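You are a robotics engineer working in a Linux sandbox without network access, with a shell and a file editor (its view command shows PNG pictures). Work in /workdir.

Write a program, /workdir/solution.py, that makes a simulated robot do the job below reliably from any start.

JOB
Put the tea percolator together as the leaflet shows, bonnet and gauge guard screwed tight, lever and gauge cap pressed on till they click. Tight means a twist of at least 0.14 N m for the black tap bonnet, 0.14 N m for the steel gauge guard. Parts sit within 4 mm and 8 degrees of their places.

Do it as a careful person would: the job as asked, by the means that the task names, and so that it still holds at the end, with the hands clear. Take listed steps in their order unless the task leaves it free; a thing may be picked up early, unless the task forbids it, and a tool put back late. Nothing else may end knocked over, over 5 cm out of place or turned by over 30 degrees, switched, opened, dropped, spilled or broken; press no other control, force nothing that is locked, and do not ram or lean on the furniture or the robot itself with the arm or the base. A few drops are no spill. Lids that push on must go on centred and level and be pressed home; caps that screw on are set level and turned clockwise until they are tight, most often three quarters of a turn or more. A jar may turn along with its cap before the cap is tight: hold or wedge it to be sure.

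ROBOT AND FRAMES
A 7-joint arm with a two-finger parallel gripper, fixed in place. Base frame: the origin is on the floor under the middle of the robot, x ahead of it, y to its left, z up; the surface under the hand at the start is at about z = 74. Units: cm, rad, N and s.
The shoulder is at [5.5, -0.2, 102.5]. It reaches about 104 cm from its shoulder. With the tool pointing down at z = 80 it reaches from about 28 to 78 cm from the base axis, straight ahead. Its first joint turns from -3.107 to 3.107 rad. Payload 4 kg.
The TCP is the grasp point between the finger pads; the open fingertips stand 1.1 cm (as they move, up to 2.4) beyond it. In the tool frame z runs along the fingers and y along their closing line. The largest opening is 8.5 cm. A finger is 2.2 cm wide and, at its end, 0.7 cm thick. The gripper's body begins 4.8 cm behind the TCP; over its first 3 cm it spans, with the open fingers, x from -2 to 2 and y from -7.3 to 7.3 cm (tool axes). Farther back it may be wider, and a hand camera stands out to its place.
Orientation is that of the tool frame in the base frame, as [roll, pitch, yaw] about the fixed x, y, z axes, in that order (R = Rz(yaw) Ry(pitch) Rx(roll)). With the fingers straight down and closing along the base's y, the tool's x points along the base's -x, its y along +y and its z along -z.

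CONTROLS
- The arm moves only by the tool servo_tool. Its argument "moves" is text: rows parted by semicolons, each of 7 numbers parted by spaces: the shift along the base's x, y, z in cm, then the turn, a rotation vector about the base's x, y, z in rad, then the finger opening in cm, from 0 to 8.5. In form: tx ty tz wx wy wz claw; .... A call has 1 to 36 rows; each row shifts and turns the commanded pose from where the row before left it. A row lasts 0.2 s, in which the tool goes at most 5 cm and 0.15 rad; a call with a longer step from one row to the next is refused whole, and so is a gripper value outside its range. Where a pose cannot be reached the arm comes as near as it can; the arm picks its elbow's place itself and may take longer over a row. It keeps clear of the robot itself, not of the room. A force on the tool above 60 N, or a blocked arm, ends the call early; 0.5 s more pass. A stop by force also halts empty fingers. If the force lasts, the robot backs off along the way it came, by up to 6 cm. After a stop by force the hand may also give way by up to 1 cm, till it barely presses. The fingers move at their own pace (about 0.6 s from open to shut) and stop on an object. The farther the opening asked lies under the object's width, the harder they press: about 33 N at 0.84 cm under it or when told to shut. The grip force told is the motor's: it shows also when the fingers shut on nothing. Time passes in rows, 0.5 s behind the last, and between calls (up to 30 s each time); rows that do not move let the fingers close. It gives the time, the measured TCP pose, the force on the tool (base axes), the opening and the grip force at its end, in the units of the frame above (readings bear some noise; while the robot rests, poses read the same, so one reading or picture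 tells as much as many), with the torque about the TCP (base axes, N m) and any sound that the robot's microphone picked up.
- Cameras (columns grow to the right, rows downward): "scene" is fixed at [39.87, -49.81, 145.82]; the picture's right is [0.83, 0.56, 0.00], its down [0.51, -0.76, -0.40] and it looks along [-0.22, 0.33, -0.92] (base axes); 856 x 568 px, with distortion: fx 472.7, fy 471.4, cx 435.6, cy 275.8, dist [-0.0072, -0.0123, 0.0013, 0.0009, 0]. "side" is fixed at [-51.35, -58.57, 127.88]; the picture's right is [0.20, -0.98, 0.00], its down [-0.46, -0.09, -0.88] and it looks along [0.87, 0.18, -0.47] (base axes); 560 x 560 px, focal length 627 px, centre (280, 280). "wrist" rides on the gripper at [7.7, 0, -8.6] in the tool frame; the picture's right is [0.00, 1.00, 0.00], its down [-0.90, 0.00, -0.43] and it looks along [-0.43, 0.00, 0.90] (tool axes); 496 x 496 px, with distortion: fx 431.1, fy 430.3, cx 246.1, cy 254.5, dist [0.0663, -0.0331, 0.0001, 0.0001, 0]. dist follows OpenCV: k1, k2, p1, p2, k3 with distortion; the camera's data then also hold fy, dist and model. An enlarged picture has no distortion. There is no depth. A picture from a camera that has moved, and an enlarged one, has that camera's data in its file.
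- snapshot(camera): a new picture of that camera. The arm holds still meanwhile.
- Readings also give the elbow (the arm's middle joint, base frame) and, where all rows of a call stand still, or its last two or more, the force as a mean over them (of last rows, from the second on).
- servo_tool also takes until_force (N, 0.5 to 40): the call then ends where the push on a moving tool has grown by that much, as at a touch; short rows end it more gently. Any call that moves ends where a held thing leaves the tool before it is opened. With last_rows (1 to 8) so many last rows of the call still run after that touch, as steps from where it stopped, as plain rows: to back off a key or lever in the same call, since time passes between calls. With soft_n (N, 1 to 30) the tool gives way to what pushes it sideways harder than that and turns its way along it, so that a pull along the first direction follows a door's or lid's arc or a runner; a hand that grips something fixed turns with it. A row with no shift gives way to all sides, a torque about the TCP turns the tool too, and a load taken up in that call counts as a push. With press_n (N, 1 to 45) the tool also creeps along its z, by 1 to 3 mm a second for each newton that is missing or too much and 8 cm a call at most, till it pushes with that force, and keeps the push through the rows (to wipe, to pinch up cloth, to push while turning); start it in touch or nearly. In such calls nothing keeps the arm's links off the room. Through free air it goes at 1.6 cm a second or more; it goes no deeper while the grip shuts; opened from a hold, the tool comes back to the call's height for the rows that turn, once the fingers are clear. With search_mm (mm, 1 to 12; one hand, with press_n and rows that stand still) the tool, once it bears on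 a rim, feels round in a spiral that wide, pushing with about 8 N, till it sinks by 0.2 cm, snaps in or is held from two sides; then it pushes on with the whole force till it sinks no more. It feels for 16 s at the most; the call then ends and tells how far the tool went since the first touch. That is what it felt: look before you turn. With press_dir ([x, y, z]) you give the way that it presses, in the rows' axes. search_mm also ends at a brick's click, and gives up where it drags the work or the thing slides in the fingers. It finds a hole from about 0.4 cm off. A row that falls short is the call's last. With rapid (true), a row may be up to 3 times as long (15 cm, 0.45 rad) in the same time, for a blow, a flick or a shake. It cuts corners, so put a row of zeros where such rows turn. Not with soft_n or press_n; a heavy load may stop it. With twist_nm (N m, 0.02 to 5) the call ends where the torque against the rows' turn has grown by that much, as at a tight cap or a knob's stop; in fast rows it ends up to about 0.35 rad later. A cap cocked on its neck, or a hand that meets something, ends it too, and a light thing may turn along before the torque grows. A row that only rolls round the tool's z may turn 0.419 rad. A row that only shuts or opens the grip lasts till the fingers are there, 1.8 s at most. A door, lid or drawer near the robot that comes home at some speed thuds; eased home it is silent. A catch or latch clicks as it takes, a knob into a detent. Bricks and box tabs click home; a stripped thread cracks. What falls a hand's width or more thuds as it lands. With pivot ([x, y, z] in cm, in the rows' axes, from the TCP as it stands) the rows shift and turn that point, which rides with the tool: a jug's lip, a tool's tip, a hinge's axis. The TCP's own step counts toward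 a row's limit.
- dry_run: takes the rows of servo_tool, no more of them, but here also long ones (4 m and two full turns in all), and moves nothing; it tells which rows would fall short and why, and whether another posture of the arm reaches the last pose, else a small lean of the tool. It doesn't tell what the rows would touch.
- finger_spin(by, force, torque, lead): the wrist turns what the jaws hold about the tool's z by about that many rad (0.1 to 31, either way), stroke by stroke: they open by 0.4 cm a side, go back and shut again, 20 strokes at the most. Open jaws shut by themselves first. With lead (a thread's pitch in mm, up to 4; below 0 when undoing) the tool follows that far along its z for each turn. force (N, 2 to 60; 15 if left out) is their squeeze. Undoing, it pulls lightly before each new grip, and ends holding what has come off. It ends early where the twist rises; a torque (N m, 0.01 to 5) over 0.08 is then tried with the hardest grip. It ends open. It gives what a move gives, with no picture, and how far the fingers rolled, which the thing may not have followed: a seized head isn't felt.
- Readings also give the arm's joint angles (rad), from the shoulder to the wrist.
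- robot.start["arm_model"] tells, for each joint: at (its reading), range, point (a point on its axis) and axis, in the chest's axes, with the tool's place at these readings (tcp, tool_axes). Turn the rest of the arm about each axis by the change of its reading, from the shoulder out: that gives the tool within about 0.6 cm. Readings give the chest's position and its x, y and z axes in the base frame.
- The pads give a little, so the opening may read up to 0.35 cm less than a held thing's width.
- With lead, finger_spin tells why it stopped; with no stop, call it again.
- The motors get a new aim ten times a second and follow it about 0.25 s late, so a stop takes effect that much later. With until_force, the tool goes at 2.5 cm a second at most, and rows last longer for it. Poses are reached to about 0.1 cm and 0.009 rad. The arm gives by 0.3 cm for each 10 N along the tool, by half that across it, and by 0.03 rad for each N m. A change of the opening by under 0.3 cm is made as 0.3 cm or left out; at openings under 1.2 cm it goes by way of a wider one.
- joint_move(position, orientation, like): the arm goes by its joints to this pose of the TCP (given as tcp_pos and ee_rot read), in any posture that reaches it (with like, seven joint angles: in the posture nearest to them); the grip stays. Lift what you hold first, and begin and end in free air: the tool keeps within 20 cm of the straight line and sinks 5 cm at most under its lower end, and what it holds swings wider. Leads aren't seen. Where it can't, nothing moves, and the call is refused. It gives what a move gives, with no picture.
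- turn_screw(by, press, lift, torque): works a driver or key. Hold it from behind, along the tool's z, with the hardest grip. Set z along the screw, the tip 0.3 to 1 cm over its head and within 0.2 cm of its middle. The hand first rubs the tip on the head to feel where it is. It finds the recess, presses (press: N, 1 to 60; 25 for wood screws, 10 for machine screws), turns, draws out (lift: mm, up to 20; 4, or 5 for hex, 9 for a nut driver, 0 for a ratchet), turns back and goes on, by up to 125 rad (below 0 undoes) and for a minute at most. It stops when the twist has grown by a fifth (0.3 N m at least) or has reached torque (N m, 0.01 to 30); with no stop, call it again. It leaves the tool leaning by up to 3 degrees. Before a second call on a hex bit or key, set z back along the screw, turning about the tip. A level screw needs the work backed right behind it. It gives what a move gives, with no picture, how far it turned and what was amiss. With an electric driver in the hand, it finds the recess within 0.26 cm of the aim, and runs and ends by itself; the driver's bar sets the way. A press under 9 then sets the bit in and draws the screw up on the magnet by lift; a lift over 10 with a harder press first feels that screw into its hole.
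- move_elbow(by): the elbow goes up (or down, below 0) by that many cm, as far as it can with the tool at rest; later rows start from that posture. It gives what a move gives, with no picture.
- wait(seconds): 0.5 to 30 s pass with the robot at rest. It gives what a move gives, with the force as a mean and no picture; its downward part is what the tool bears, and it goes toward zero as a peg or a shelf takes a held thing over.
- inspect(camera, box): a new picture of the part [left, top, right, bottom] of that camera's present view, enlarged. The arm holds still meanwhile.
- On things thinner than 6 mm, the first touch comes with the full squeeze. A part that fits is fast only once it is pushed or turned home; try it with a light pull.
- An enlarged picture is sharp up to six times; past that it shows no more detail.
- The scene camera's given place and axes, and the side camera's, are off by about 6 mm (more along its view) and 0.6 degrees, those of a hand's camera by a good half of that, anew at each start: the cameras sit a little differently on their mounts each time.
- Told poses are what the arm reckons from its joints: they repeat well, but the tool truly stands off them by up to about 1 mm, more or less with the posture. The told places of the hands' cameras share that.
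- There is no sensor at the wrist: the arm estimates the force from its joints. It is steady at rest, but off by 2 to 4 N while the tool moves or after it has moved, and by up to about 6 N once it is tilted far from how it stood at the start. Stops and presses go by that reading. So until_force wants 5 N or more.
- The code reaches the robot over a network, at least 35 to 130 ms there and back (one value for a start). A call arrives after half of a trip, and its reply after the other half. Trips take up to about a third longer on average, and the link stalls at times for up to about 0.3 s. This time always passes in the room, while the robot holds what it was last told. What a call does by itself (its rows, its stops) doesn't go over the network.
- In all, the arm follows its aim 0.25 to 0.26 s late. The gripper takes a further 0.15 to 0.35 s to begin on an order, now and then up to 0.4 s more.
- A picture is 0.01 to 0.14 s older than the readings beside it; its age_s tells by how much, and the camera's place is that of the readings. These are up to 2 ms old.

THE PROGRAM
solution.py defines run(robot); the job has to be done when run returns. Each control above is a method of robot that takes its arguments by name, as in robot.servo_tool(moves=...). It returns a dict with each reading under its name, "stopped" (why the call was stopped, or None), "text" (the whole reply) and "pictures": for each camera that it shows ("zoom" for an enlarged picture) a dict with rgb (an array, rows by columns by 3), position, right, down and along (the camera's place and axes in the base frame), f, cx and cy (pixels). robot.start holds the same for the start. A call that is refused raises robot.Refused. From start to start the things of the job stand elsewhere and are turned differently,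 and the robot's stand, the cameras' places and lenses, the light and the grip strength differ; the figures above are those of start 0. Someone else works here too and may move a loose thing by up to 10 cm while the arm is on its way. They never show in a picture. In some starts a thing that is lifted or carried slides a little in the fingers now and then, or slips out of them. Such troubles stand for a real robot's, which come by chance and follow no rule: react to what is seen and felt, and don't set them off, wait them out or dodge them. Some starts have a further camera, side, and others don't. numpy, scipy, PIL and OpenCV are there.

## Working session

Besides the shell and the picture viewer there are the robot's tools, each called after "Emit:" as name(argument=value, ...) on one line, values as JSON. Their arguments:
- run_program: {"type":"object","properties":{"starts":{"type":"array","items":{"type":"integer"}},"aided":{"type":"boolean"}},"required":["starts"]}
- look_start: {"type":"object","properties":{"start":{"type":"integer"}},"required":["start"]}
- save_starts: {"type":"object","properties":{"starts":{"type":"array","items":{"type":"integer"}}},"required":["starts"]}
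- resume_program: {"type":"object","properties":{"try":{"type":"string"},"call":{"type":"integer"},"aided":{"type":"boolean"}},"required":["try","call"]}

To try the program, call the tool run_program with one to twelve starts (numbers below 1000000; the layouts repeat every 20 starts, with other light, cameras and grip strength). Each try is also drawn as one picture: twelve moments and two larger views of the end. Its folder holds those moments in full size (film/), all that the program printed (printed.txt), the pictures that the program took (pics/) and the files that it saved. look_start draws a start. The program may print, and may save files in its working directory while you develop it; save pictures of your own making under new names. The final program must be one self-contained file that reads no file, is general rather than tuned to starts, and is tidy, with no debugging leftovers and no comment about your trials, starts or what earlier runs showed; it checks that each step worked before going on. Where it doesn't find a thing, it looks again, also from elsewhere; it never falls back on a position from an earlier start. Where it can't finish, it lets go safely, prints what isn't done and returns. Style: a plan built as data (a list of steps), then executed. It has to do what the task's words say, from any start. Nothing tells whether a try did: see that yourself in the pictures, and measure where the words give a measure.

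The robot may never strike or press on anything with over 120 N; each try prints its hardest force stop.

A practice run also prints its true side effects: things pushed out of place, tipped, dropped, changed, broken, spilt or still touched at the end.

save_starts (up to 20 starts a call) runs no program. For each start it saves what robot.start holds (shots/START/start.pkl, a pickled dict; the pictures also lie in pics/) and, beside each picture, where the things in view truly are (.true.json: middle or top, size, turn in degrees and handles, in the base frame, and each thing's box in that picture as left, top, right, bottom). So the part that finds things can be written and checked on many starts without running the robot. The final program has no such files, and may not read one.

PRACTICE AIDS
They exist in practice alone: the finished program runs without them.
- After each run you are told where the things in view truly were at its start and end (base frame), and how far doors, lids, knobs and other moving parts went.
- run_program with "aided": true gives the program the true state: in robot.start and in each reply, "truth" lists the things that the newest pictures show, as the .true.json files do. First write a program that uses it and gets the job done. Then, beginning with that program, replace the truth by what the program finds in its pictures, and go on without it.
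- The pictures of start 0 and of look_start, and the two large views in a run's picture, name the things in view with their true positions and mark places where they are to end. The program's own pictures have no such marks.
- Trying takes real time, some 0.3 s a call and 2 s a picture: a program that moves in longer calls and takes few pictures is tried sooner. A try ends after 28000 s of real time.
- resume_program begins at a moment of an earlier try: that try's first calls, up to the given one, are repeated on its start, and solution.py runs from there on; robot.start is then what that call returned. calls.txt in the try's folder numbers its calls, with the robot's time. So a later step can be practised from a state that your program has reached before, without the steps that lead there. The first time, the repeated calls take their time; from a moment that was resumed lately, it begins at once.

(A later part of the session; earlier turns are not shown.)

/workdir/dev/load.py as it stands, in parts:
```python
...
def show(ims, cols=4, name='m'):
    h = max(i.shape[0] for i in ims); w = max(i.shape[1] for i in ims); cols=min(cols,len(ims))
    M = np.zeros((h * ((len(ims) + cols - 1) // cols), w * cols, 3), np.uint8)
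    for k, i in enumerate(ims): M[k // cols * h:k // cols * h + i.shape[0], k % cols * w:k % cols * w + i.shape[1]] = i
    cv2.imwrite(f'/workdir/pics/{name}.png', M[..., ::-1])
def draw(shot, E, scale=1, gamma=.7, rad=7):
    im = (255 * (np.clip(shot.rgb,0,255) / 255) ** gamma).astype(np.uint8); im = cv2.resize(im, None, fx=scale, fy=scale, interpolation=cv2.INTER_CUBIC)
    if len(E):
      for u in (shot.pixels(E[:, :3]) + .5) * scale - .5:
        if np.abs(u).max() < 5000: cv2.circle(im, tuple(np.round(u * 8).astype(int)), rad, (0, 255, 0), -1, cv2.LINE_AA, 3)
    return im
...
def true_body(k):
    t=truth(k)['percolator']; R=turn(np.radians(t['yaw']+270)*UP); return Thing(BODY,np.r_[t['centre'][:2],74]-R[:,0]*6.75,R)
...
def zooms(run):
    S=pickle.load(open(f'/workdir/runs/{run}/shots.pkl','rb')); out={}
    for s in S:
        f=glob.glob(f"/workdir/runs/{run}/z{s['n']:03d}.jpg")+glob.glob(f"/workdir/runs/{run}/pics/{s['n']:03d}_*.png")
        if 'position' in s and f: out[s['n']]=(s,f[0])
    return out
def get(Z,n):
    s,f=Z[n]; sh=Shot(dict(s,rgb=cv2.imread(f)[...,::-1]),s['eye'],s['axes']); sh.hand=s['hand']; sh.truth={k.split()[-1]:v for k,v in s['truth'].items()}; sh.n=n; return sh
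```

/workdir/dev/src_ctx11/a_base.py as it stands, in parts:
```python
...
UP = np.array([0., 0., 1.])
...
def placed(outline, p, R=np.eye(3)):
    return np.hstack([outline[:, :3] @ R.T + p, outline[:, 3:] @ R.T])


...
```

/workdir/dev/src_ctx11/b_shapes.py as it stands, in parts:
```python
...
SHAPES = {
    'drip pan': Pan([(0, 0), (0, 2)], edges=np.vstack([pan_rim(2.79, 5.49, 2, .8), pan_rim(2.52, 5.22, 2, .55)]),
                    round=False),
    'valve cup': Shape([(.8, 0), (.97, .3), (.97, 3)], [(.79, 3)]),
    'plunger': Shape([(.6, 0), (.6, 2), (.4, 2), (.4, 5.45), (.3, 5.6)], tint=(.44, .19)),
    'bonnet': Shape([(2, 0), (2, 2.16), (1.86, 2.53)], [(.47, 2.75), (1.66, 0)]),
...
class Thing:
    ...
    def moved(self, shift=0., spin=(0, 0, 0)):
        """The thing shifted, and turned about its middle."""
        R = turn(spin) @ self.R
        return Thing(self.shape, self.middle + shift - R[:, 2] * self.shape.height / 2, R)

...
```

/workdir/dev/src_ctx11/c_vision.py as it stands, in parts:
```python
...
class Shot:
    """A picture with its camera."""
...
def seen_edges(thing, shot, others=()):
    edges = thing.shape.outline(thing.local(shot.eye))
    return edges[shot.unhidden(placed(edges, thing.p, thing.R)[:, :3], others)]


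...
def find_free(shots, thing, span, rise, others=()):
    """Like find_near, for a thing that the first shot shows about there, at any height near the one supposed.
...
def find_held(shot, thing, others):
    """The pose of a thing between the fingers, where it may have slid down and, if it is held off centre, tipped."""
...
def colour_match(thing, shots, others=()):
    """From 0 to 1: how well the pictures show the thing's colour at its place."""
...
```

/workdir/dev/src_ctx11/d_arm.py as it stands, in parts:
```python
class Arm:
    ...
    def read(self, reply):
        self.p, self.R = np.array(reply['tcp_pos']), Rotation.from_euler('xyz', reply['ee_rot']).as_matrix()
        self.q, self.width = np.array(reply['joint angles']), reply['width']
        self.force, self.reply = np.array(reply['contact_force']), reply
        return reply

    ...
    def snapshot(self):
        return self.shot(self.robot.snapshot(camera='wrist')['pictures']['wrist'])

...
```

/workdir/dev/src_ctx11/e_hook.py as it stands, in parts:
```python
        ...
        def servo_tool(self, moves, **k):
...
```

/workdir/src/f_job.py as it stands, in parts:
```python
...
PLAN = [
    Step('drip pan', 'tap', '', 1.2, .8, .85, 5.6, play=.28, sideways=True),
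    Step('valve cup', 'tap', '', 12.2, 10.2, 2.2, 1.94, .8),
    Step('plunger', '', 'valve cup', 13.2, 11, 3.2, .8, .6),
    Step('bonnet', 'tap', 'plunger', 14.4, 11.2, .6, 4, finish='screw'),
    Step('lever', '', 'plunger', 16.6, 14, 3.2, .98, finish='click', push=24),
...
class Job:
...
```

View /workdir/dev/t.png

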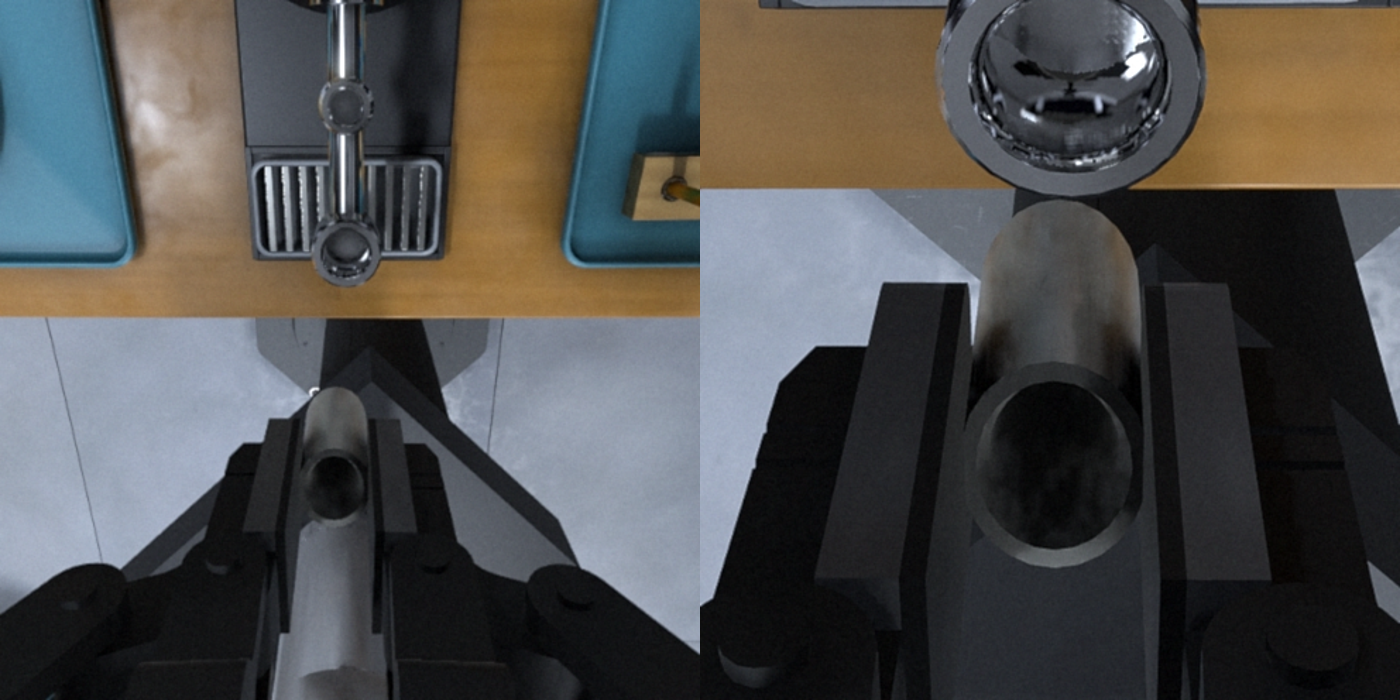

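```bash
cd /workdir; cat > src/e_two.py <<'E'


ALL = list(SHAPES)
del PLAN[2:]
Job.missing = lambda self: [n for n in ALL if n not in self.loose and n not in self.fitted]
E
./build.sh f_job.py e_two.py; cat dev/load.py; cat src/z_log.py
```

```text
import os, json, glob, sys
for f in ('a_base','z_log','b_shapes','c_vision','c2_search','d_arm'):
    exec(open(f'/workdir/src/{f}.py').read())
LOG.quiet=True
def show(ims, cols=4, name='m'):
    h = max(i.shape[0] for i in ims); w = max(i.shape[1] for i in ims); cols=min(cols,len(ims))
    M = np.zeros((h * ((len(ims) + cols - 1) // cols), w * cols, 3), np.uint8)
    for k, i in enumerate(ims): M[k // cols * h:k // cols * h + i.shape[0], k % cols * w:k % cols * w + i.shape[1]] = i
    cv2.imwrite(f'/workdir/pics/{name}.png', M[..., ::-1])
def draw(shot, E, scale=1, gamma=.7, rad=7):
    im = (255 * (np.clip(shot.rgb,0,255) / 255) ** gamma).astype(np.uint8); im = cv2.resize(im, None, fx=scale, fy=scale, interpolation=cv2.INTER_CUBIC)
    if len(E):
      for u in (shot.pixels(E[:, :3]) + .5) * scale - .5:
        if np.abs(u).max() < 5000: cv2.circle(im, tuple(np.round(u * 8).astype(int)), rad, (0, 255, 0), -1, cv2.LINE_AA, 3)
    return im
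def truth(k):
    T={}
    for f in glob.glob(f'/workdir/shots/{k%20}/pics/*.true.json'):
        for t in json.load(open(f))['things']: T[t['name'].split()[-1]]=t
    return T
def true_body(k):
    t=truth(k)['percolator']; R=turn(np.radians(t['yaw']+270)*UP); return Thing(BODY,np.r_[t['centre'][:2],74]-R[:,0]*6.75,R)
def panos(run):
    S=pickle.load(open(f'/workdir/runs/{run}/shots.pkl','rb')); out=[]
    for s in S:
        if 'position' in s: continue
        sh=Shot(dict(s,rgb=cv2.imread(f"/workdir/runs/{run}/pano{s['n']:03d}.jpg")[...,::-1]),s['eye'],s['axes']); sh.hand=s['hand']; sh.truth={k.split()[-1]:v for k,v in s['truth'].items()}; sh.n=s['n']; out.append(sh)
    return out
def zooms(run):
    S=pickle.load(open(f'/workdir/runs/{run}/shots.pkl','rb')); out={}
    for s in S:
        f=glob.glob(f"/workdir/runs/{run}/z{s['n']:03d}.jpg")+glob.glob(f"/workdir/runs/{run}/pics/{s['n']:03d}_*.png")
        if 'position' in s and f: out[s['n']]=(s,f[0])
    return out
def get(Z,n):
    s,f=Z[n]; sh=Shot(dict(s,rgb=cv2.imread(f)[...,::-1]),s['eye'],s['axes']); sh.hand=s['hand']; sh.truth={k.split()[-1]:v for k,v in s['truth'].items()}; sh.n=n; return sh

import pickle, time
np.set_printoptions(suppress=True, linewidth=220, precision=3)
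class Log:
    def __init__(s): s.f = None; s.n = 0; s.k = 0; s.truth = {}; s.shots = []; s.t0 = time.time(); s.quiet = False; s.held = None; s.last_stop = ''
    def say(s, *a):
        if s.quiet: return
        if s.f is None: s.f = open('log.txt', 'w')
        print(*[np.round(x, 3) if isinstance(x, (float, np.floating)) else x for x in a], file=s.f, flush=True)
    def call(s, kind, arm, options, n):
        r = arm.reply
        s.q3 = max(getattr(s, 'q3', 0), abs(arm.q[2])); s.jumps = getattr(s, 'jumps', 0) + (kind == 'jump')
        if r['stopped']: s.last_stop = r['stopped'][:200]
        skip = ('clock','tcp_pos','ee_rot','contact_force','moment','width','gripper_force','joint angles','elbow','chest position','chest axes',"joints allow a turn about the tool's z of")
        extra = [l for l in r['text'].split('\n') if l.split(':')[0] not in skip and l.strip() and l != r['stopped']]
        s.say('  ', '#%d' % s.n, kind, n, options or '', np.round(arm.p, 2), 'err', np.round(arm.p - arm.aim_p, 2), np.round(turn_between(arm.aim_R, arm.R), 3), 'F', r['contact_force'], 'M', r['moment'], 'w', r['width'], r['gripper_force'], 'q', np.round(arm.q, 2), 't', r['clock'], *(['|', str(r['stopped']).split('; the commanded pose')[0], extra] if extra or r['stopped'] else []))
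    def shot(s, shot, pic):
        if s.quiet: return
        shot.n = s.n
        cv2.imwrite(('pano%03d.jpg' if 'position' not in pic else 'z%03d.jpg') % s.n, np.clip(shot.rgb, 0, 255).astype(np.uint8)[..., ::-1], [cv2.IMWRITE_JPEG_QUALITY, 95])
        s.shots.append(dict({k: v for k, v in pic.items() if k != 'rgb'}, n=s.n, truth={k: (v.get('centre'), v.get('yaw'), v.get('tilt'), v['n']) for k, v in s.truth.items()}, eye=shot.eye, axes=shot.axes, hand=shot.hand))
        pickle.dump(s.shots, open('shots.pkl', 'wb'))
    def draw(s, shots, outlines, name):
        if s.quiet: return
        ims = []
        for shot, E in zip(shots, outlines):
            im = (255 * (shot.rgb / 255) ** .7).astype(np.uint8)
            for u in shot.pixels(E[:, :3]):
                if np.abs(u).max() < 5000: cv2.circle(im, tuple(np.round(u * 8).astype(int)), 7, (0, 255, 0), -1, cv2.LINE_AA, 3)
            ims.append(im)
        cv2.imwrite('o%03d_%s.jpg' % (s.n, name.replace(' ', '_')), np.hstack(ims)[..., ::-1])
    def wrap(s, robot):
        log = s
        class Proxy:
            start = robot.start; Refused = robot.Refused
            def __getattr__(self, name):
                def call(**k):
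                    r = getattr(robot, name)(**k); log.n += 1; log.note(r); return r
                return call
        s.note(robot.start); return Proxy()
    def note(s, r):
        t = r.get('truth')
        if t:
            if isinstance(t, dict): t = t.get('things', [])
            for th in t:
                old = s.truth.get(th['name'])
                if old and 'tray' not in th['name'] and not (s.held and s.held.split()[-1] == th['name'].split()[-1]) and 'centre' in th and (np.linalg.norm(np.subtract(old['centre'], th['centre'])) > .25 or abs(old.get('tilt', 0) - th.get('tilt', 0)) > 2):
                    s.say('MOVED', th['name'], old['centre'], old.get('yaw'), old.get('tilt'), '#%d' % old['n'], '->', th['centre'], th.get('yaw'), th.get('tilt'), '#%d' % s.n)
                s.truth[th['name']] = dict(th, n=s.n)
    def true(s, name):
        for k, v in s.truth.items():
            if k.split()[-1] == name.split()[-1]: return v
    def error(s, name, thing):
        t = s.true(name)
        return t and thing and 'err %s tilt %s' % (np.round(thing.middle - t['centre'], 2), t['tilt'])
    def site(s, along):
        t = s.true('percolator')
        if t: return np.array(t['centre'][:2]) + (along - 6.75) * turn(np.radians(t['yaw'] + 270) * UP)[:2, 0]
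    def held_at(s, shot, name, held):
        s.shots[-1]['held'] = (name, held.p, held.R); pickle.dump(s.shots, open('shots.pkl', 'wb'))
    def final(s, job):
        job.robot.snapshot(camera='scene'); job.arm.snapshot()
        t = s.true('percolator')
        out = ''
        if t:
            R = turn(np.radians(t['yaw'] + 270) * UP); p = np.r_[t['centre'][:2], 74] - 6.75 * R[:, 0]
            for i, step in enumerate(PLAN):
                u = s.true(step.part)
                if not u: continue
                d = (np.r_[u['centre'][:2], u['foot_top_z'][0]] - p) @ R - ((TAP, GAUGE, POT)[(i > 4) + (i > 8)], 0, step.seat)
                yaw = 0 if SHAPES[step.part].round else (u['yaw'] - t['yaw'] + 90) % 180 - 90
                if np.linalg.norm(d) > .25 or u['tilt'] > 3 or abs(yaw) > 3: out += '%s %s tilt %s yaw %s age %d; ' % (step.part, np.round(d, 2), u['tilt'], yaw, s.n - u['n'])
        print('real', round(time.time() - s.t0), 'calls', s.n, 'q3 %.2f' % s.q3, 'jumps', s.jumps, out[:120])
LOG = Log()
```

Emit:
run_program(starts=[311], aided=true)

```text
start 311: the program ran to its end; ended at 156 s after 112 calls; force stops 0; side effects: none; picture: runs/060_start311/film.png
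truly, at the start (base frame, cm): tea percolator middle [34.3, -28.6, 85.2], turned -135.0 degrees; white valve cup middle [32.2, -52.0, 75.9], turned -135.0 degrees; brass plunger middle [13.8, -35.0, 77.2], turned -135.0 degrees; orange gauge seal middle [17.6, -66.1, 75.2], turned -135.0 degrees; clear gauge tube middle [9.6, -39.2, 78.7], turned -135.0 degrees; steel riser stem middle [2.0, -47.2, 80.8], turned -135.0 degrees; steel tea basket middle [68.7, -10.0, 76.4], turned 12.0 degrees; steel basket cover middle [61.6, -21.3, 75.7], turned 132.0 degrees; percolator lid middle [50.9, -5.6, 76.8], turned -135.0 degrees; grey drip pan middle [21.6, -47.7, 75.4], turned -135.0 degrees; black tap bonnet middle [26.5, -56.9, 75.8], turned -135.0 degrees; red tap lever middle [22.1, -61.7, 77.5], turned -135.0 degrees; steel gauge guard middle [10.6, -49.5, 78.9], turned -135.0 degrees; blue gauge cap middle [5.9, -54.2, 75.9], turned -135.0 degrees; teal parts tray middle [55.9, -10.6, 74.7], turned -135.0 degrees
truly, at the end (base frame, cm): tea percolator middle [34.3, -28.6, 85.2], turned -135.0 degrees; white valve cup middle [26.5, -20.8, 85.7], turned -120.0 degrees; brass plunger middle [13.8, -35.0, 77.2], turned -135.0 degrees; orange gauge seal middle [17.6, -66.1, 75.2], turned -135.0 degrees; clear gauge tube middle [9.6, -39.2, 78.7], turned -135.0 degrees; steel riser stem middle [2.0, -47.2, 80.8], turned -135.0 degrees; steel tea basket middle [68.7, -10.0, 76.4], turned 12.0 degrees; steel basket cover middle [61.6, -21.3, 75.7], turned 132.0 degrees; percolator lid middle [50.9, -5.6, 76.8], turned -135.0 degrees; grey drip pan middle [26.6, -20.9, 75.8], turned -134.0 degrees; black tap bonnet middle [26.5, -56.9, 75.8], turned -135.0 degrees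; red tap lever middle [22.1, -61.7, 77.5], turned -135.0 degrees; steel gauge guard middle [10.6, -49.5, 78.9], turned -135.0 degrees; blue gauge cap middle [5.9, -54.2, 75.9], turned -135.0 degrees; teal parts tray middle [16.3, -50.2, 75.1], turned -135.0 degrees; teal parts tray middle [55.9, -10.6, 74.7], turned -135.0 degrees
real 110 calls 112 q3 1.09 jumps 0
```

```bash
cd /workdir; grep -nE "in hand|touch|NUDGED|released|bias|examine valve|choose valve" runs/060_start311/log.txt | cut -c1-220; grep -E "^ +#(9[3-9]|10[0-9]|11[0-2]) " runs/060_start311/log.txt | cut -c1-210; cat > dev/w7.py <<'E'
exec(open('/workdir/dev/load.py').read()); exec(open('/workdir/src/f_job.py').read())
Z=zooms('060_start311')
ref=[s for n,(s,f) in Z.items() if 'held' in s and s['held'][0]=='valve cup'][0]
print(ref['n'], ref['f'], ref['cx'], ref['cy'])
p,R,w=ref['hand']; told=Shot(dict(ref,rgb=np.zeros((5,5,3))))
eye_t,ax_t=(told.eye-p)@R, R.T@told.axes       # told mount
eye_c,ax_c=(ref['eye']-p)@R, R.T@ref['axes']   # calibrated mount
hp,hR=(ref['held'][1]-p)@R, R.T@ref['held'][2]
def load(f):
    d=json.load(open(f'/workdir/runs/059_start311/pics/{f}.json')); d['rgb']=cv2.imread(f'/workdir/runs/059_start311/pics/{f}.png')[...,::-1]
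    s=Shot(d); R=s.axes@ax_t.T; p=s.eye-R@eye_t
    sh=Shot(d,p+R@eye_c,R@ax_c); sh.hand=p,R,w; return sh
if __name__=='__main__':
    ims=[]
    sh=get(Z,ref['n']); held=Thing(SHAPES['valve cup'],*ref['held'][1:]); found,share=find_held(sh,held,[])
    ims.append(draw(sh,placed(seen_edges(found,sh),found.p,found.R))); print('ref',(found.p-held.p)@R,share)
    for f in ['119','122','129','136','143','149','157']:
        sh=load(f+'_zoom'); p,R,_=sh.hand
        held=Thing(SHAPES['valve cup'],p+R@hp,R@hR)
        found,share=find_held(sh,held,[])
        print(f,np.round(p,2),'level',round(held.p[2]-74,2),(found.p-held.p)@R,share)
        ims.append(draw(sh,placed(seen_edges(found,sh),found.p,found.R)))
    show(ims,4)
E
python3 dev/w7.py
```

```text
12:bias drip pan [ 0.041  0.    -0.   ] [ 0.041  0.    -0.   ] mean [ 26.516 -20.858  86.205] [ 26.516 -20.858  86.205] true [ 26.45 -20.75]
36:bias drip pan [-0.01  0.01  0.  ] [-0.01  0.01  0.  ] mean [ 26.516 -20.873  86.205] [ 26.516 -20.873  86.205] true [ 26.45 -20.75]
59:in hand drip pan [-0.026  0.     0.056] 0.271 0.842 true offset [0.09  0.016 0.056] 0 w 5.6 41.7
64:touch drip pan [ 0.09  -0.038  0.8  ] 0.8
73:released drip pan 0.067 0.791
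83:bias valve cup [-0.031 -0.01   0.   ] [-0.031 -0.01   0.   ] mean [ 26.516 -20.844  86.205] [ 26.516 -20.844  86.205] true [ 26.45 -20.75]
84:choose valve cup 0.0 [0.    0.    4.585] 1.94 (-60, 0) (-45, 0) 1.197 0.253
92:examine valve cup [ 32.138 -51.965  74.413] [ 0.016 -0.101  0.013] 0.0 0.947 1 err [-0.06  0.04  0.01] tilt 0
95:examine valve cup [ 32.144 -51.969  74.447] [ 0.006 -0.004  0.034] 0.0 0.956 1 err [-0.06  0.03  0.05] tilt 0
102:in hand valve cup [-0.01  -0.001 -0.206] -0.0 0.449 true offset [-0.009 -0.032 -0.177] 0 w 1.45 12.0
106:touch valve cup [-0.007  0.008 10.073] 10.2
109:examine valve cup [ 26.497 -20.809  84.221] [-0.019  0.034  0.021] 15.0 0.83 1 err [-0.   -0.01  0.02] tilt 0
110:released valve cup 0.045 0.83
   #94 servo 7 {'until_force': 10} [ 32.02 -52.01  78.93] err [-0.12 -0.05 -0.07] [0.004 0.003 0.   ] F [-2.3, -0.2, -0.7] M [-0.02, -0.22, 0.15] w 3.52 0.1 q [-0.94  0.92  0.34  1.31 -0.32  0.97  0.28] t 135.4
   #95 servo 2  [ 32.1  -51.97  79.04] err [-0.16 -0.05 -0.03] [0.002 0.002 0.   ] F [-2.8, 0.2, -1.3] M [-0.04, -0.35, 0.12] w 3.52 0.1 q [-0.93  0.92  0.34  1.31 -0.32  0.97  0.28] t 136.4
   #97 servo 5  [ 32.11 -51.98  79.09] err [-0.15 -0.06  0.02] [0.002 0.002 0.   ] F [-2.8, 0.5, 0.9] M [-0.02, -0.32, 0.13] w 1.45 11.5 q [-0.93  0.91  0.34  1.31 -0.32  0.97  0.28] t 138.6 | None ['mean force
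   #98 servo 2 {'until_force': 15} [ 32.09 -51.99  82.06] err [-0.17 -0.07 -0.01] [0.002 0.002 0.   ] F [-1.0, -1.3, -2.1] M [0.22, -0.02, 0.06] w 1.45 11.8 q [-0.93  0.87  0.35  1.3  -0.3   1.03  0.27] t 140.4
   #99 servo 6  [ 31.89 -52.05 104.7 ] err [-0.2  -0.06  0.02] [0.002 0.002 0.   ] F [-1.2, -1.1, -1.2] M [0.13, -0.03, 0.12] w 1.45 11.8 q [-0.96  0.7   0.38  0.87 -0.24  1.61  0.2 ] t 142.3
   #100 servo 11  [ 26.41 -20.84 104.67] err [-0.11  0.   -0.01] [ 0.001 -0.001  0.   ] F [-0.6, -1.5, -0.3] M [0.24, -0.29, 0.07] w 1.45 11.6 q [-0.54 -0.03  0.26  1.89  0.    1.29  0.01] t 145.0
   #102 servo 3  [ 26.39 -20.85  94.7 ] err [-0.13 -0.01 -0.08] [ 0.008  0.002 -0.004] F [-0.5, -1.1, -2.9] M [0.18, 0.01, 0.16] w 1.45 12.0 q [-0.55  0.1   0.27  2.12 -0.04  0.94  0.06] t 146.3
   #104 servo 5 {'until_force': 8} [ 26.37 -20.85  91.19] err [-0.15 -0.01 -0.09] [ 0.006 -0.    -0.004] F [-3.2, -1.1, -1.9] M [0.25, -0.37, 0.05] w 1.45 11.5 q [-0.56  0.16  0.27  2.18 -0.06  0.81  0.09] t 14
   #105 servo 2  [ 26.48 -20.81  91.29] err [-0.18  0.02 -0.07] [ 0.006 -0.    -0.002] F [-2.2, -1.2, -1.8] M [0.27, -0.23, 0.08] w 1.45 11.8 q [-0.56  0.16  0.27  2.18 -0.06  0.82  0.09] t 149.6
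   #106 servo 9 {'until_force': 6} [ 26.51 -20.86  88.75] err [-0.15 -0.03 -0.11] [ 0.006 -0.    -0.004] F [-0.5, -1.7, -0.8] M [0.29, -0.15, 0.07] w 1.45 11.7 q [-0.57  0.22  0.27  2.22 -0.09  0.72  0.12] t 15
   #107 servo 4  [ 26.51 -20.85  88.75] err [-0.15 -0.02 -0.11] [ 0.006 -0.    -0.004] F [-0.5, -1.8, -0.7] M [0.3, -0.17, 0.07] w 3.0 0.1 q [-0.57  0.22  0.27  2.22 -0.09  0.72  0.12] t 153.7 | None ['mean for
   #108 servo 2  [ 26.53 -20.9   93.17] err [-0.13 -0.07 -0.03] [ 0.004 -0.001 -0.002] F [-1.0, 0.3, -2.3] M [-0.07, -0.26, 0.06] w 3.0 0.0 q [-0.55  0.12  0.28  2.15 -0.05  0.88  0.07] t 154.6
   #110 servo 4  [ 26.37 -20.91 106.33] err [-0.16 -0.01 -0.07] [ 0.003 -0.003 -0.004] F [0.4, -1.3, -1.7] M [0.17, 0.16, 0.2] w 3.0 0.0 q [-0.52 -0.04  0.27  1.84  0.01  1.34  0.01] t 156.1
103 1141.6 274.4 95.5
ref [-0.012 -0.001 -0.202] 0.4830961028884079
119 [ 26.51 -20.9   94.6 ] level 15.93 [-0.027 -0.004 -0.477] 0.3986230425625095
122 [ 26.52 -20.87  89.07] level 10.39 [ 0.02  -0.004 -0.651] 0.45030100669732204
129 [ 26.5  -20.9   90.19] level 11.51 [-0.023 -0.002 -0.574] 0.416027654681592
136 [ 26.43 -20.83  89.71] level 11.04 [-0.024 -0.005 -0.636] 0.3963465624481309
143 [ 26.3  -20.94  89.88] level 11.21 [ 0.004 -0.002 -0.552] 0.3297380163345591
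149 [ 26.6  -20.82  88.62] level 9.94 [-0.008 -0.002 -0.604] 0.4083296045722884
157 [ 26.71 -21.08  90.36] level 11.68 [-0.016 -0.001 -0.461] 0.30982968442978914
```

View /workdir/pics/m.png

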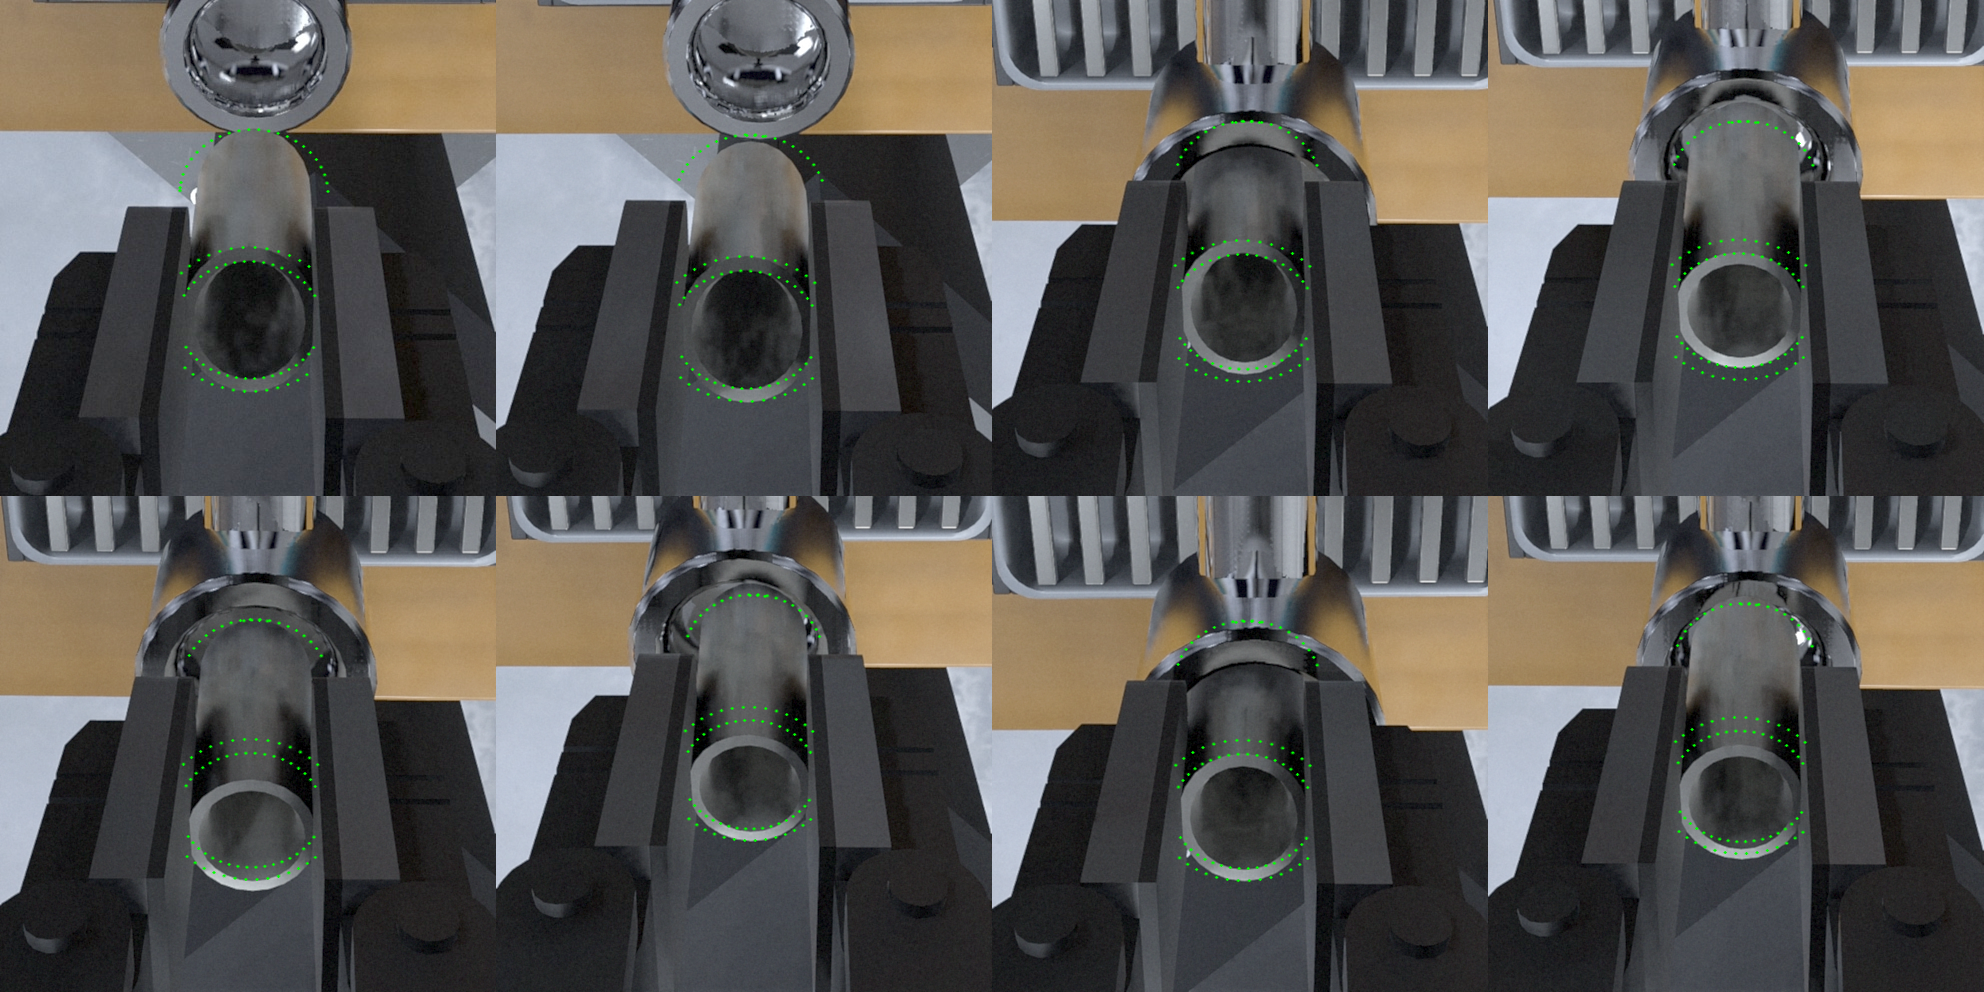

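```bash
cd /workdir; cat > solution.py <<'E'
import numpy as np
from scipy.spatial.transform import Rotation
def run(robot):
    def tell(tag, r):
        s = robot.snapshot(camera='wrist')
        R = Rotation.from_euler('xyz', r['ee_rot']).as_matrix()
        t = s['truth']; t = t.get('things', []) if isinstance(t, dict) else t
        for th in t:
            if 'cup' in th['name']:
                print(tag, r['tcp_pos'], r['width'], r['gripper_force'], r['contact_force'], 'cup', th['centre'], 'tilt', th.get('tilt'), th.get('foot_top_z'), 'in tool', np.round((np.array(th['centre']) - r['tcp_pos']) @ R, 2), str(r.get('stopped'))[:60])
    tell('now', robot.start)
    r = robot.servo_tool(moves='0 0 0 0 0 0 2.94;' * 3 + '0 0 0 0 0 0 2.94') if robot.start['tcp_pos'][2] < 90 else robot.start
    tell('opened', r)
E
grep -h "in hand valve cup" runs/*/log.txt | python3 -c "
import sys,re
rows=[]
for l in sys.stdin:
    m=re.findall(r'\[([^\]]*)\]',l)
    if len(m)<2: continue
    a=list(map(float,m[0].split())); b=list(map(float,m[1].split()))
    rows.append((a[2],b,l.split('w ')[-1].strip()))
rows.sort(key=lambda r:r[0])
print(len(rows))
for r in rows[:8]+rows[-8:]: print(r)
"
```

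```text
150
(-0.384, [0.15, -0.011, 0.001], '1.55')
(-0.344, [0.175, -0.023, -0.019], '1.55')
(-0.268, [0.059, -0.031, 0.027], '1.6')
(-0.247, [0.169, -0.065, 0.028], '1.55')
(-0.247, [0.137, -0.062, 0.134], '1.55')
(-0.226, [0.018, 0.024, -0.002], '1.6')
(-0.206, [-0.009, -0.032, -0.177], '1.45 12.0')
(-0.177, [-0.019, -0.02, -0.027], '1.53 6.6')
(0.103, [0.045, -0.041, 0.005], '1.43 11.8')
(0.106, [0.137, -0.036, 0.052], '1.43 11.5')
(0.126, [0.058, -0.029, -0.003], '1.6 4.1')
(0.128, [0.056, -0.082, 0.003], '1.6 4.8')
(0.203, [-0.248, -0.179, 0.28], '1.55 5.5')
(0.239, [0.107, -0.049, 0.226], '1.58 4.3')
(0.243, [0.192, 0.292, 0.421], '1.55 6.1')
(0.301, [0.041, -0.02, 0.324], '1.43 10.6')
```

Emit:
resume_program(try="059_start311", call=101, aided=true)

```text
start 311: the program ran to its end; ended at 146 s after 2 calls; force stops 0; side effects: pot seat is still touched; picture: runs/061_start311/film.png
truly, at the start (base frame, cm): tea percolator middle [34.3, -28.6, 85.2], turned -135.0 degrees; white valve cup middle [32.2, -52.0, 75.9], turned -135.0 degrees; brass plunger middle [13.8, -35.0, 77.2], turned -135.0 degrees; orange gauge seal middle [17.6, -66.1, 75.2], turned -135.0 degrees; clear gauge tube middle [9.6, -39.2, 78.7], turned -135.0 degrees; steel riser stem middle [2.0, -47.2, 80.8], turned -135.0 degrees; steel tea basket middle [68.7, -10.0, 76.4], turned 12.0 degrees; steel basket cover middle [61.6, -21.3, 75.7], turned 132.0 degrees; percolator lid middle [50.9, -5.6, 76.8], turned -135.0 degrees; grey drip pan middle [21.6, -47.7, 75.4], turned -135.0 degrees; black tap bonnet middle [26.5, -56.9, 75.8], turned -135.0 degrees; red tap lever middle [22.1, -61.7, 77.5], turned -135.0 degrees; steel gauge guard middle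 [10.6, -49.5, 78.9], turned -135.0 degrees; blue gauge cap middle [5.9, -54.2, 75.9], turned -135.0 degrees; teal parts tray middle [55.9, -10.6, 74.7], turned -135.0 degrees
truly, at the end (base frame, cm): tea percolator middle [34.3, -28.6, 85.2], turned -135.0 degrees; white valve cup middle [26.4, -20.7, 91.7], turned -120.0 degrees; brass plunger middle [13.8, -35.0, 77.2], turned -135.0 degrees; orange gauge seal middle [17.6, -66.1, 75.2], turned -135.0 degrees; clear gauge tube middle [9.6, -39.2, 78.7], turned -135.0 degrees; steel riser stem middle [2.0, -47.2, 80.8], turned -135.0 degrees; steel tea basket middle [68.7, -10.0, 76.4], turned 12.0 degrees; steel basket cover middle [61.6, -21.3, 75.7], turned 132.0 degrees; percolator lid middle [50.9, -5.6, 76.8], turned -135.0 degrees; grey drip pan middle [26.6, -20.8, 75.8], turned -135.0 degrees; black tap bonnet middle [26.5, -56.9, 75.8], turned -135.0 degrees; red tap lever middle [22.1, -61.7, 77.5], turned -135.0 degrees; steel gauge guard middle [10.6, -49.5, 78.9], turned -135.0 degrees; blue gauge cap middle [5.9, -54.2, 75.9], turned -135.0 degrees; teal parts tray middle [16.3, -50.2, 75.1], turned -135.0 degrees; teal parts tray middle [55.9, -10.6, 74.7], turned -135.0 degrees
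now [26.52, -20.88, 94.6] 1.45 11.7 [0.2, -0.6, -3.5] cup [26.4, -20.7, 91.7] tilt 2 [90.2, 93.2] in tool [-0.19 -0.02  2.9 ] None
opened [26.52, -20.88, 94.6] 1.45 11.7 [0.2, -0.6, -3.5] cup [26.4, -20.7, 91.7] tilt 2 [90.2, 93.2] in tool [-0.19 -0.02  2.9 ] None
```

Emit:
resume_program(try="059_start311", call=104, aided=true)

```text
start 311: the program ran to its end; ended at 153 s after 3 calls; force stops 0; side effects: none; picture: runs/062_start311/film.png
truly, at the start (base frame, cm): tea percolator middle [34.3, -28.6, 85.2], turned -135.0 degrees; white valve cup middle [32.2, -52.0, 75.9], turned -135.0 degrees; brass plunger middle [13.8, -35.0, 77.2], turned -135.0 degrees; orange gauge seal middle [17.6, -66.1, 75.2], turned -135.0 degrees; clear gauge tube middle [9.6, -39.2, 78.7], turned -135.0 degrees; steel riser stem middle [2.0, -47.2, 80.8], turned -135.0 degrees; steel tea basket middle [68.7, -10.0, 76.4], turned 12.0 degrees; steel basket cover middle [61.6, -21.3, 75.7], turned 132.0 degrees; percolator lid middle [50.9, -5.6, 76.8], turned -135.0 degrees; grey drip pan middle [21.6, -47.7, 75.4], turned -135.0 degrees; black tap bonnet middle [26.5, -56.9, 75.8], turned -135.0 degrees; red tap lever middle [22.1, -61.7, 77.5], turned -135.0 degrees; steel gauge guard middle [10.6, -49.5, 78.9], turned -135.0 degrees; blue gauge cap middle [5.9, -54.2, 75.9], turned -135.0 degrees; teal parts tray middle [55.9, -10.6, 74.7], turned -135.0 degrees
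truly, at the end (base frame, cm): tea percolator middle [34.3, -28.6, 85.2], turned -135.0 degrees; white valve cup middle [26.5, -20.8, 85.7], turned -120.0 degrees; brass plunger middle [13.8, -35.0, 77.2], turned -135.0 degrees; orange gauge seal middle [17.6, -66.1, 75.2], turned -135.0 degrees; clear gauge tube middle [9.6, -39.2, 78.7], turned -135.0 degrees; steel riser stem middle [2.0, -47.2, 80.8], turned -135.0 degrees; steel tea basket middle [68.7, -10.0, 76.4], turned 12.0 degrees; steel basket cover middle [61.6, -21.3, 75.7], turned 132.0 degrees; percolator lid middle [50.9, -5.6, 76.8], turned -135.0 degrees; grey drip pan middle [26.6, -20.8, 75.8], turned -135.0 degrees; black tap bonnet middle [26.5, -56.9, 75.8], turned -135.0 degrees; red tap lever middle [22.1, -61.7, 77.5], turned -135.0 degrees; steel gauge guard middle [10.6, -49.5, 78.9], turned -135.0 degrees; blue gauge cap middle [5.9, -54.2, 75.9], turned -135.0 degrees; teal parts tray middle [16.3, -50.2, 75.1], turned -135.0 degrees; teal parts tray middle [55.9, -10.6, 74.7], turned -135.0 degrees
now [26.56, -20.85, 89.07] 1.45 11.6 [0.8, -2.2, -2.2] cup [26.5, -20.7, 86.2] tilt 2 [84.6, 87.7] in tool [-0.15 -0.05  2.87] None
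opened [26.48, -20.81, 89.08] 3.0 0.1 [0.1, -1.1, -1.0] cup [26.5, -20.8, 85.7] tilt 0 [84.2, 87.2] in tool [ 0.01 -0.01  3.38] None
```

```bash
cd /workdir; cat > dev/w8.py <<'E'
exec(open('/workdir/dev/w7.py').read().split("if __name__")[0])
import time
body=true_body(311); pan=Thing(SHAPES['drip pan'],np.r_[26.55,-20.85,74.8],body.R)
others=[body,pan]; shape=SHAPES['valve cup']
goal=Thing(shape,np.r_[26.5,-20.85,84.2])
def ld(fs):
    out=[load(f+'_zoom') for f in fs]
    for s in out: s.hand=s.hand[0],s.hand[1],8.5
    return out
if __name__=='__main__':
    shots=ld(['182','187','192'])
    t=time.time(); thing,share=find_free(shots,goal.moved(.8*UP),.8,1.4,others)
    print(thing.middle,np.degrees(thing.tilt),share,colour_match(thing,shots,others),time.time()-t)
    ims=[draw(s,placed(seen_edges(thing,s,others),thing.p,thing.R)) for s in shots]
    for fs in (['207','212','217'],['222','226','231'],['267','272','277']):
        ims+=[draw(s,np.zeros((0,6))) for s in ld(fs)]
    show([cv2.resize(i,(400,400)) for i in ims],3)
E
python3 dev/w8.py
```

```text
103 1141.6 274.4 95.5
[ 25.995 -20.251  86.745] 0.5522594861048079 0.33578391288685877 1.0 0.29888153076171875
```

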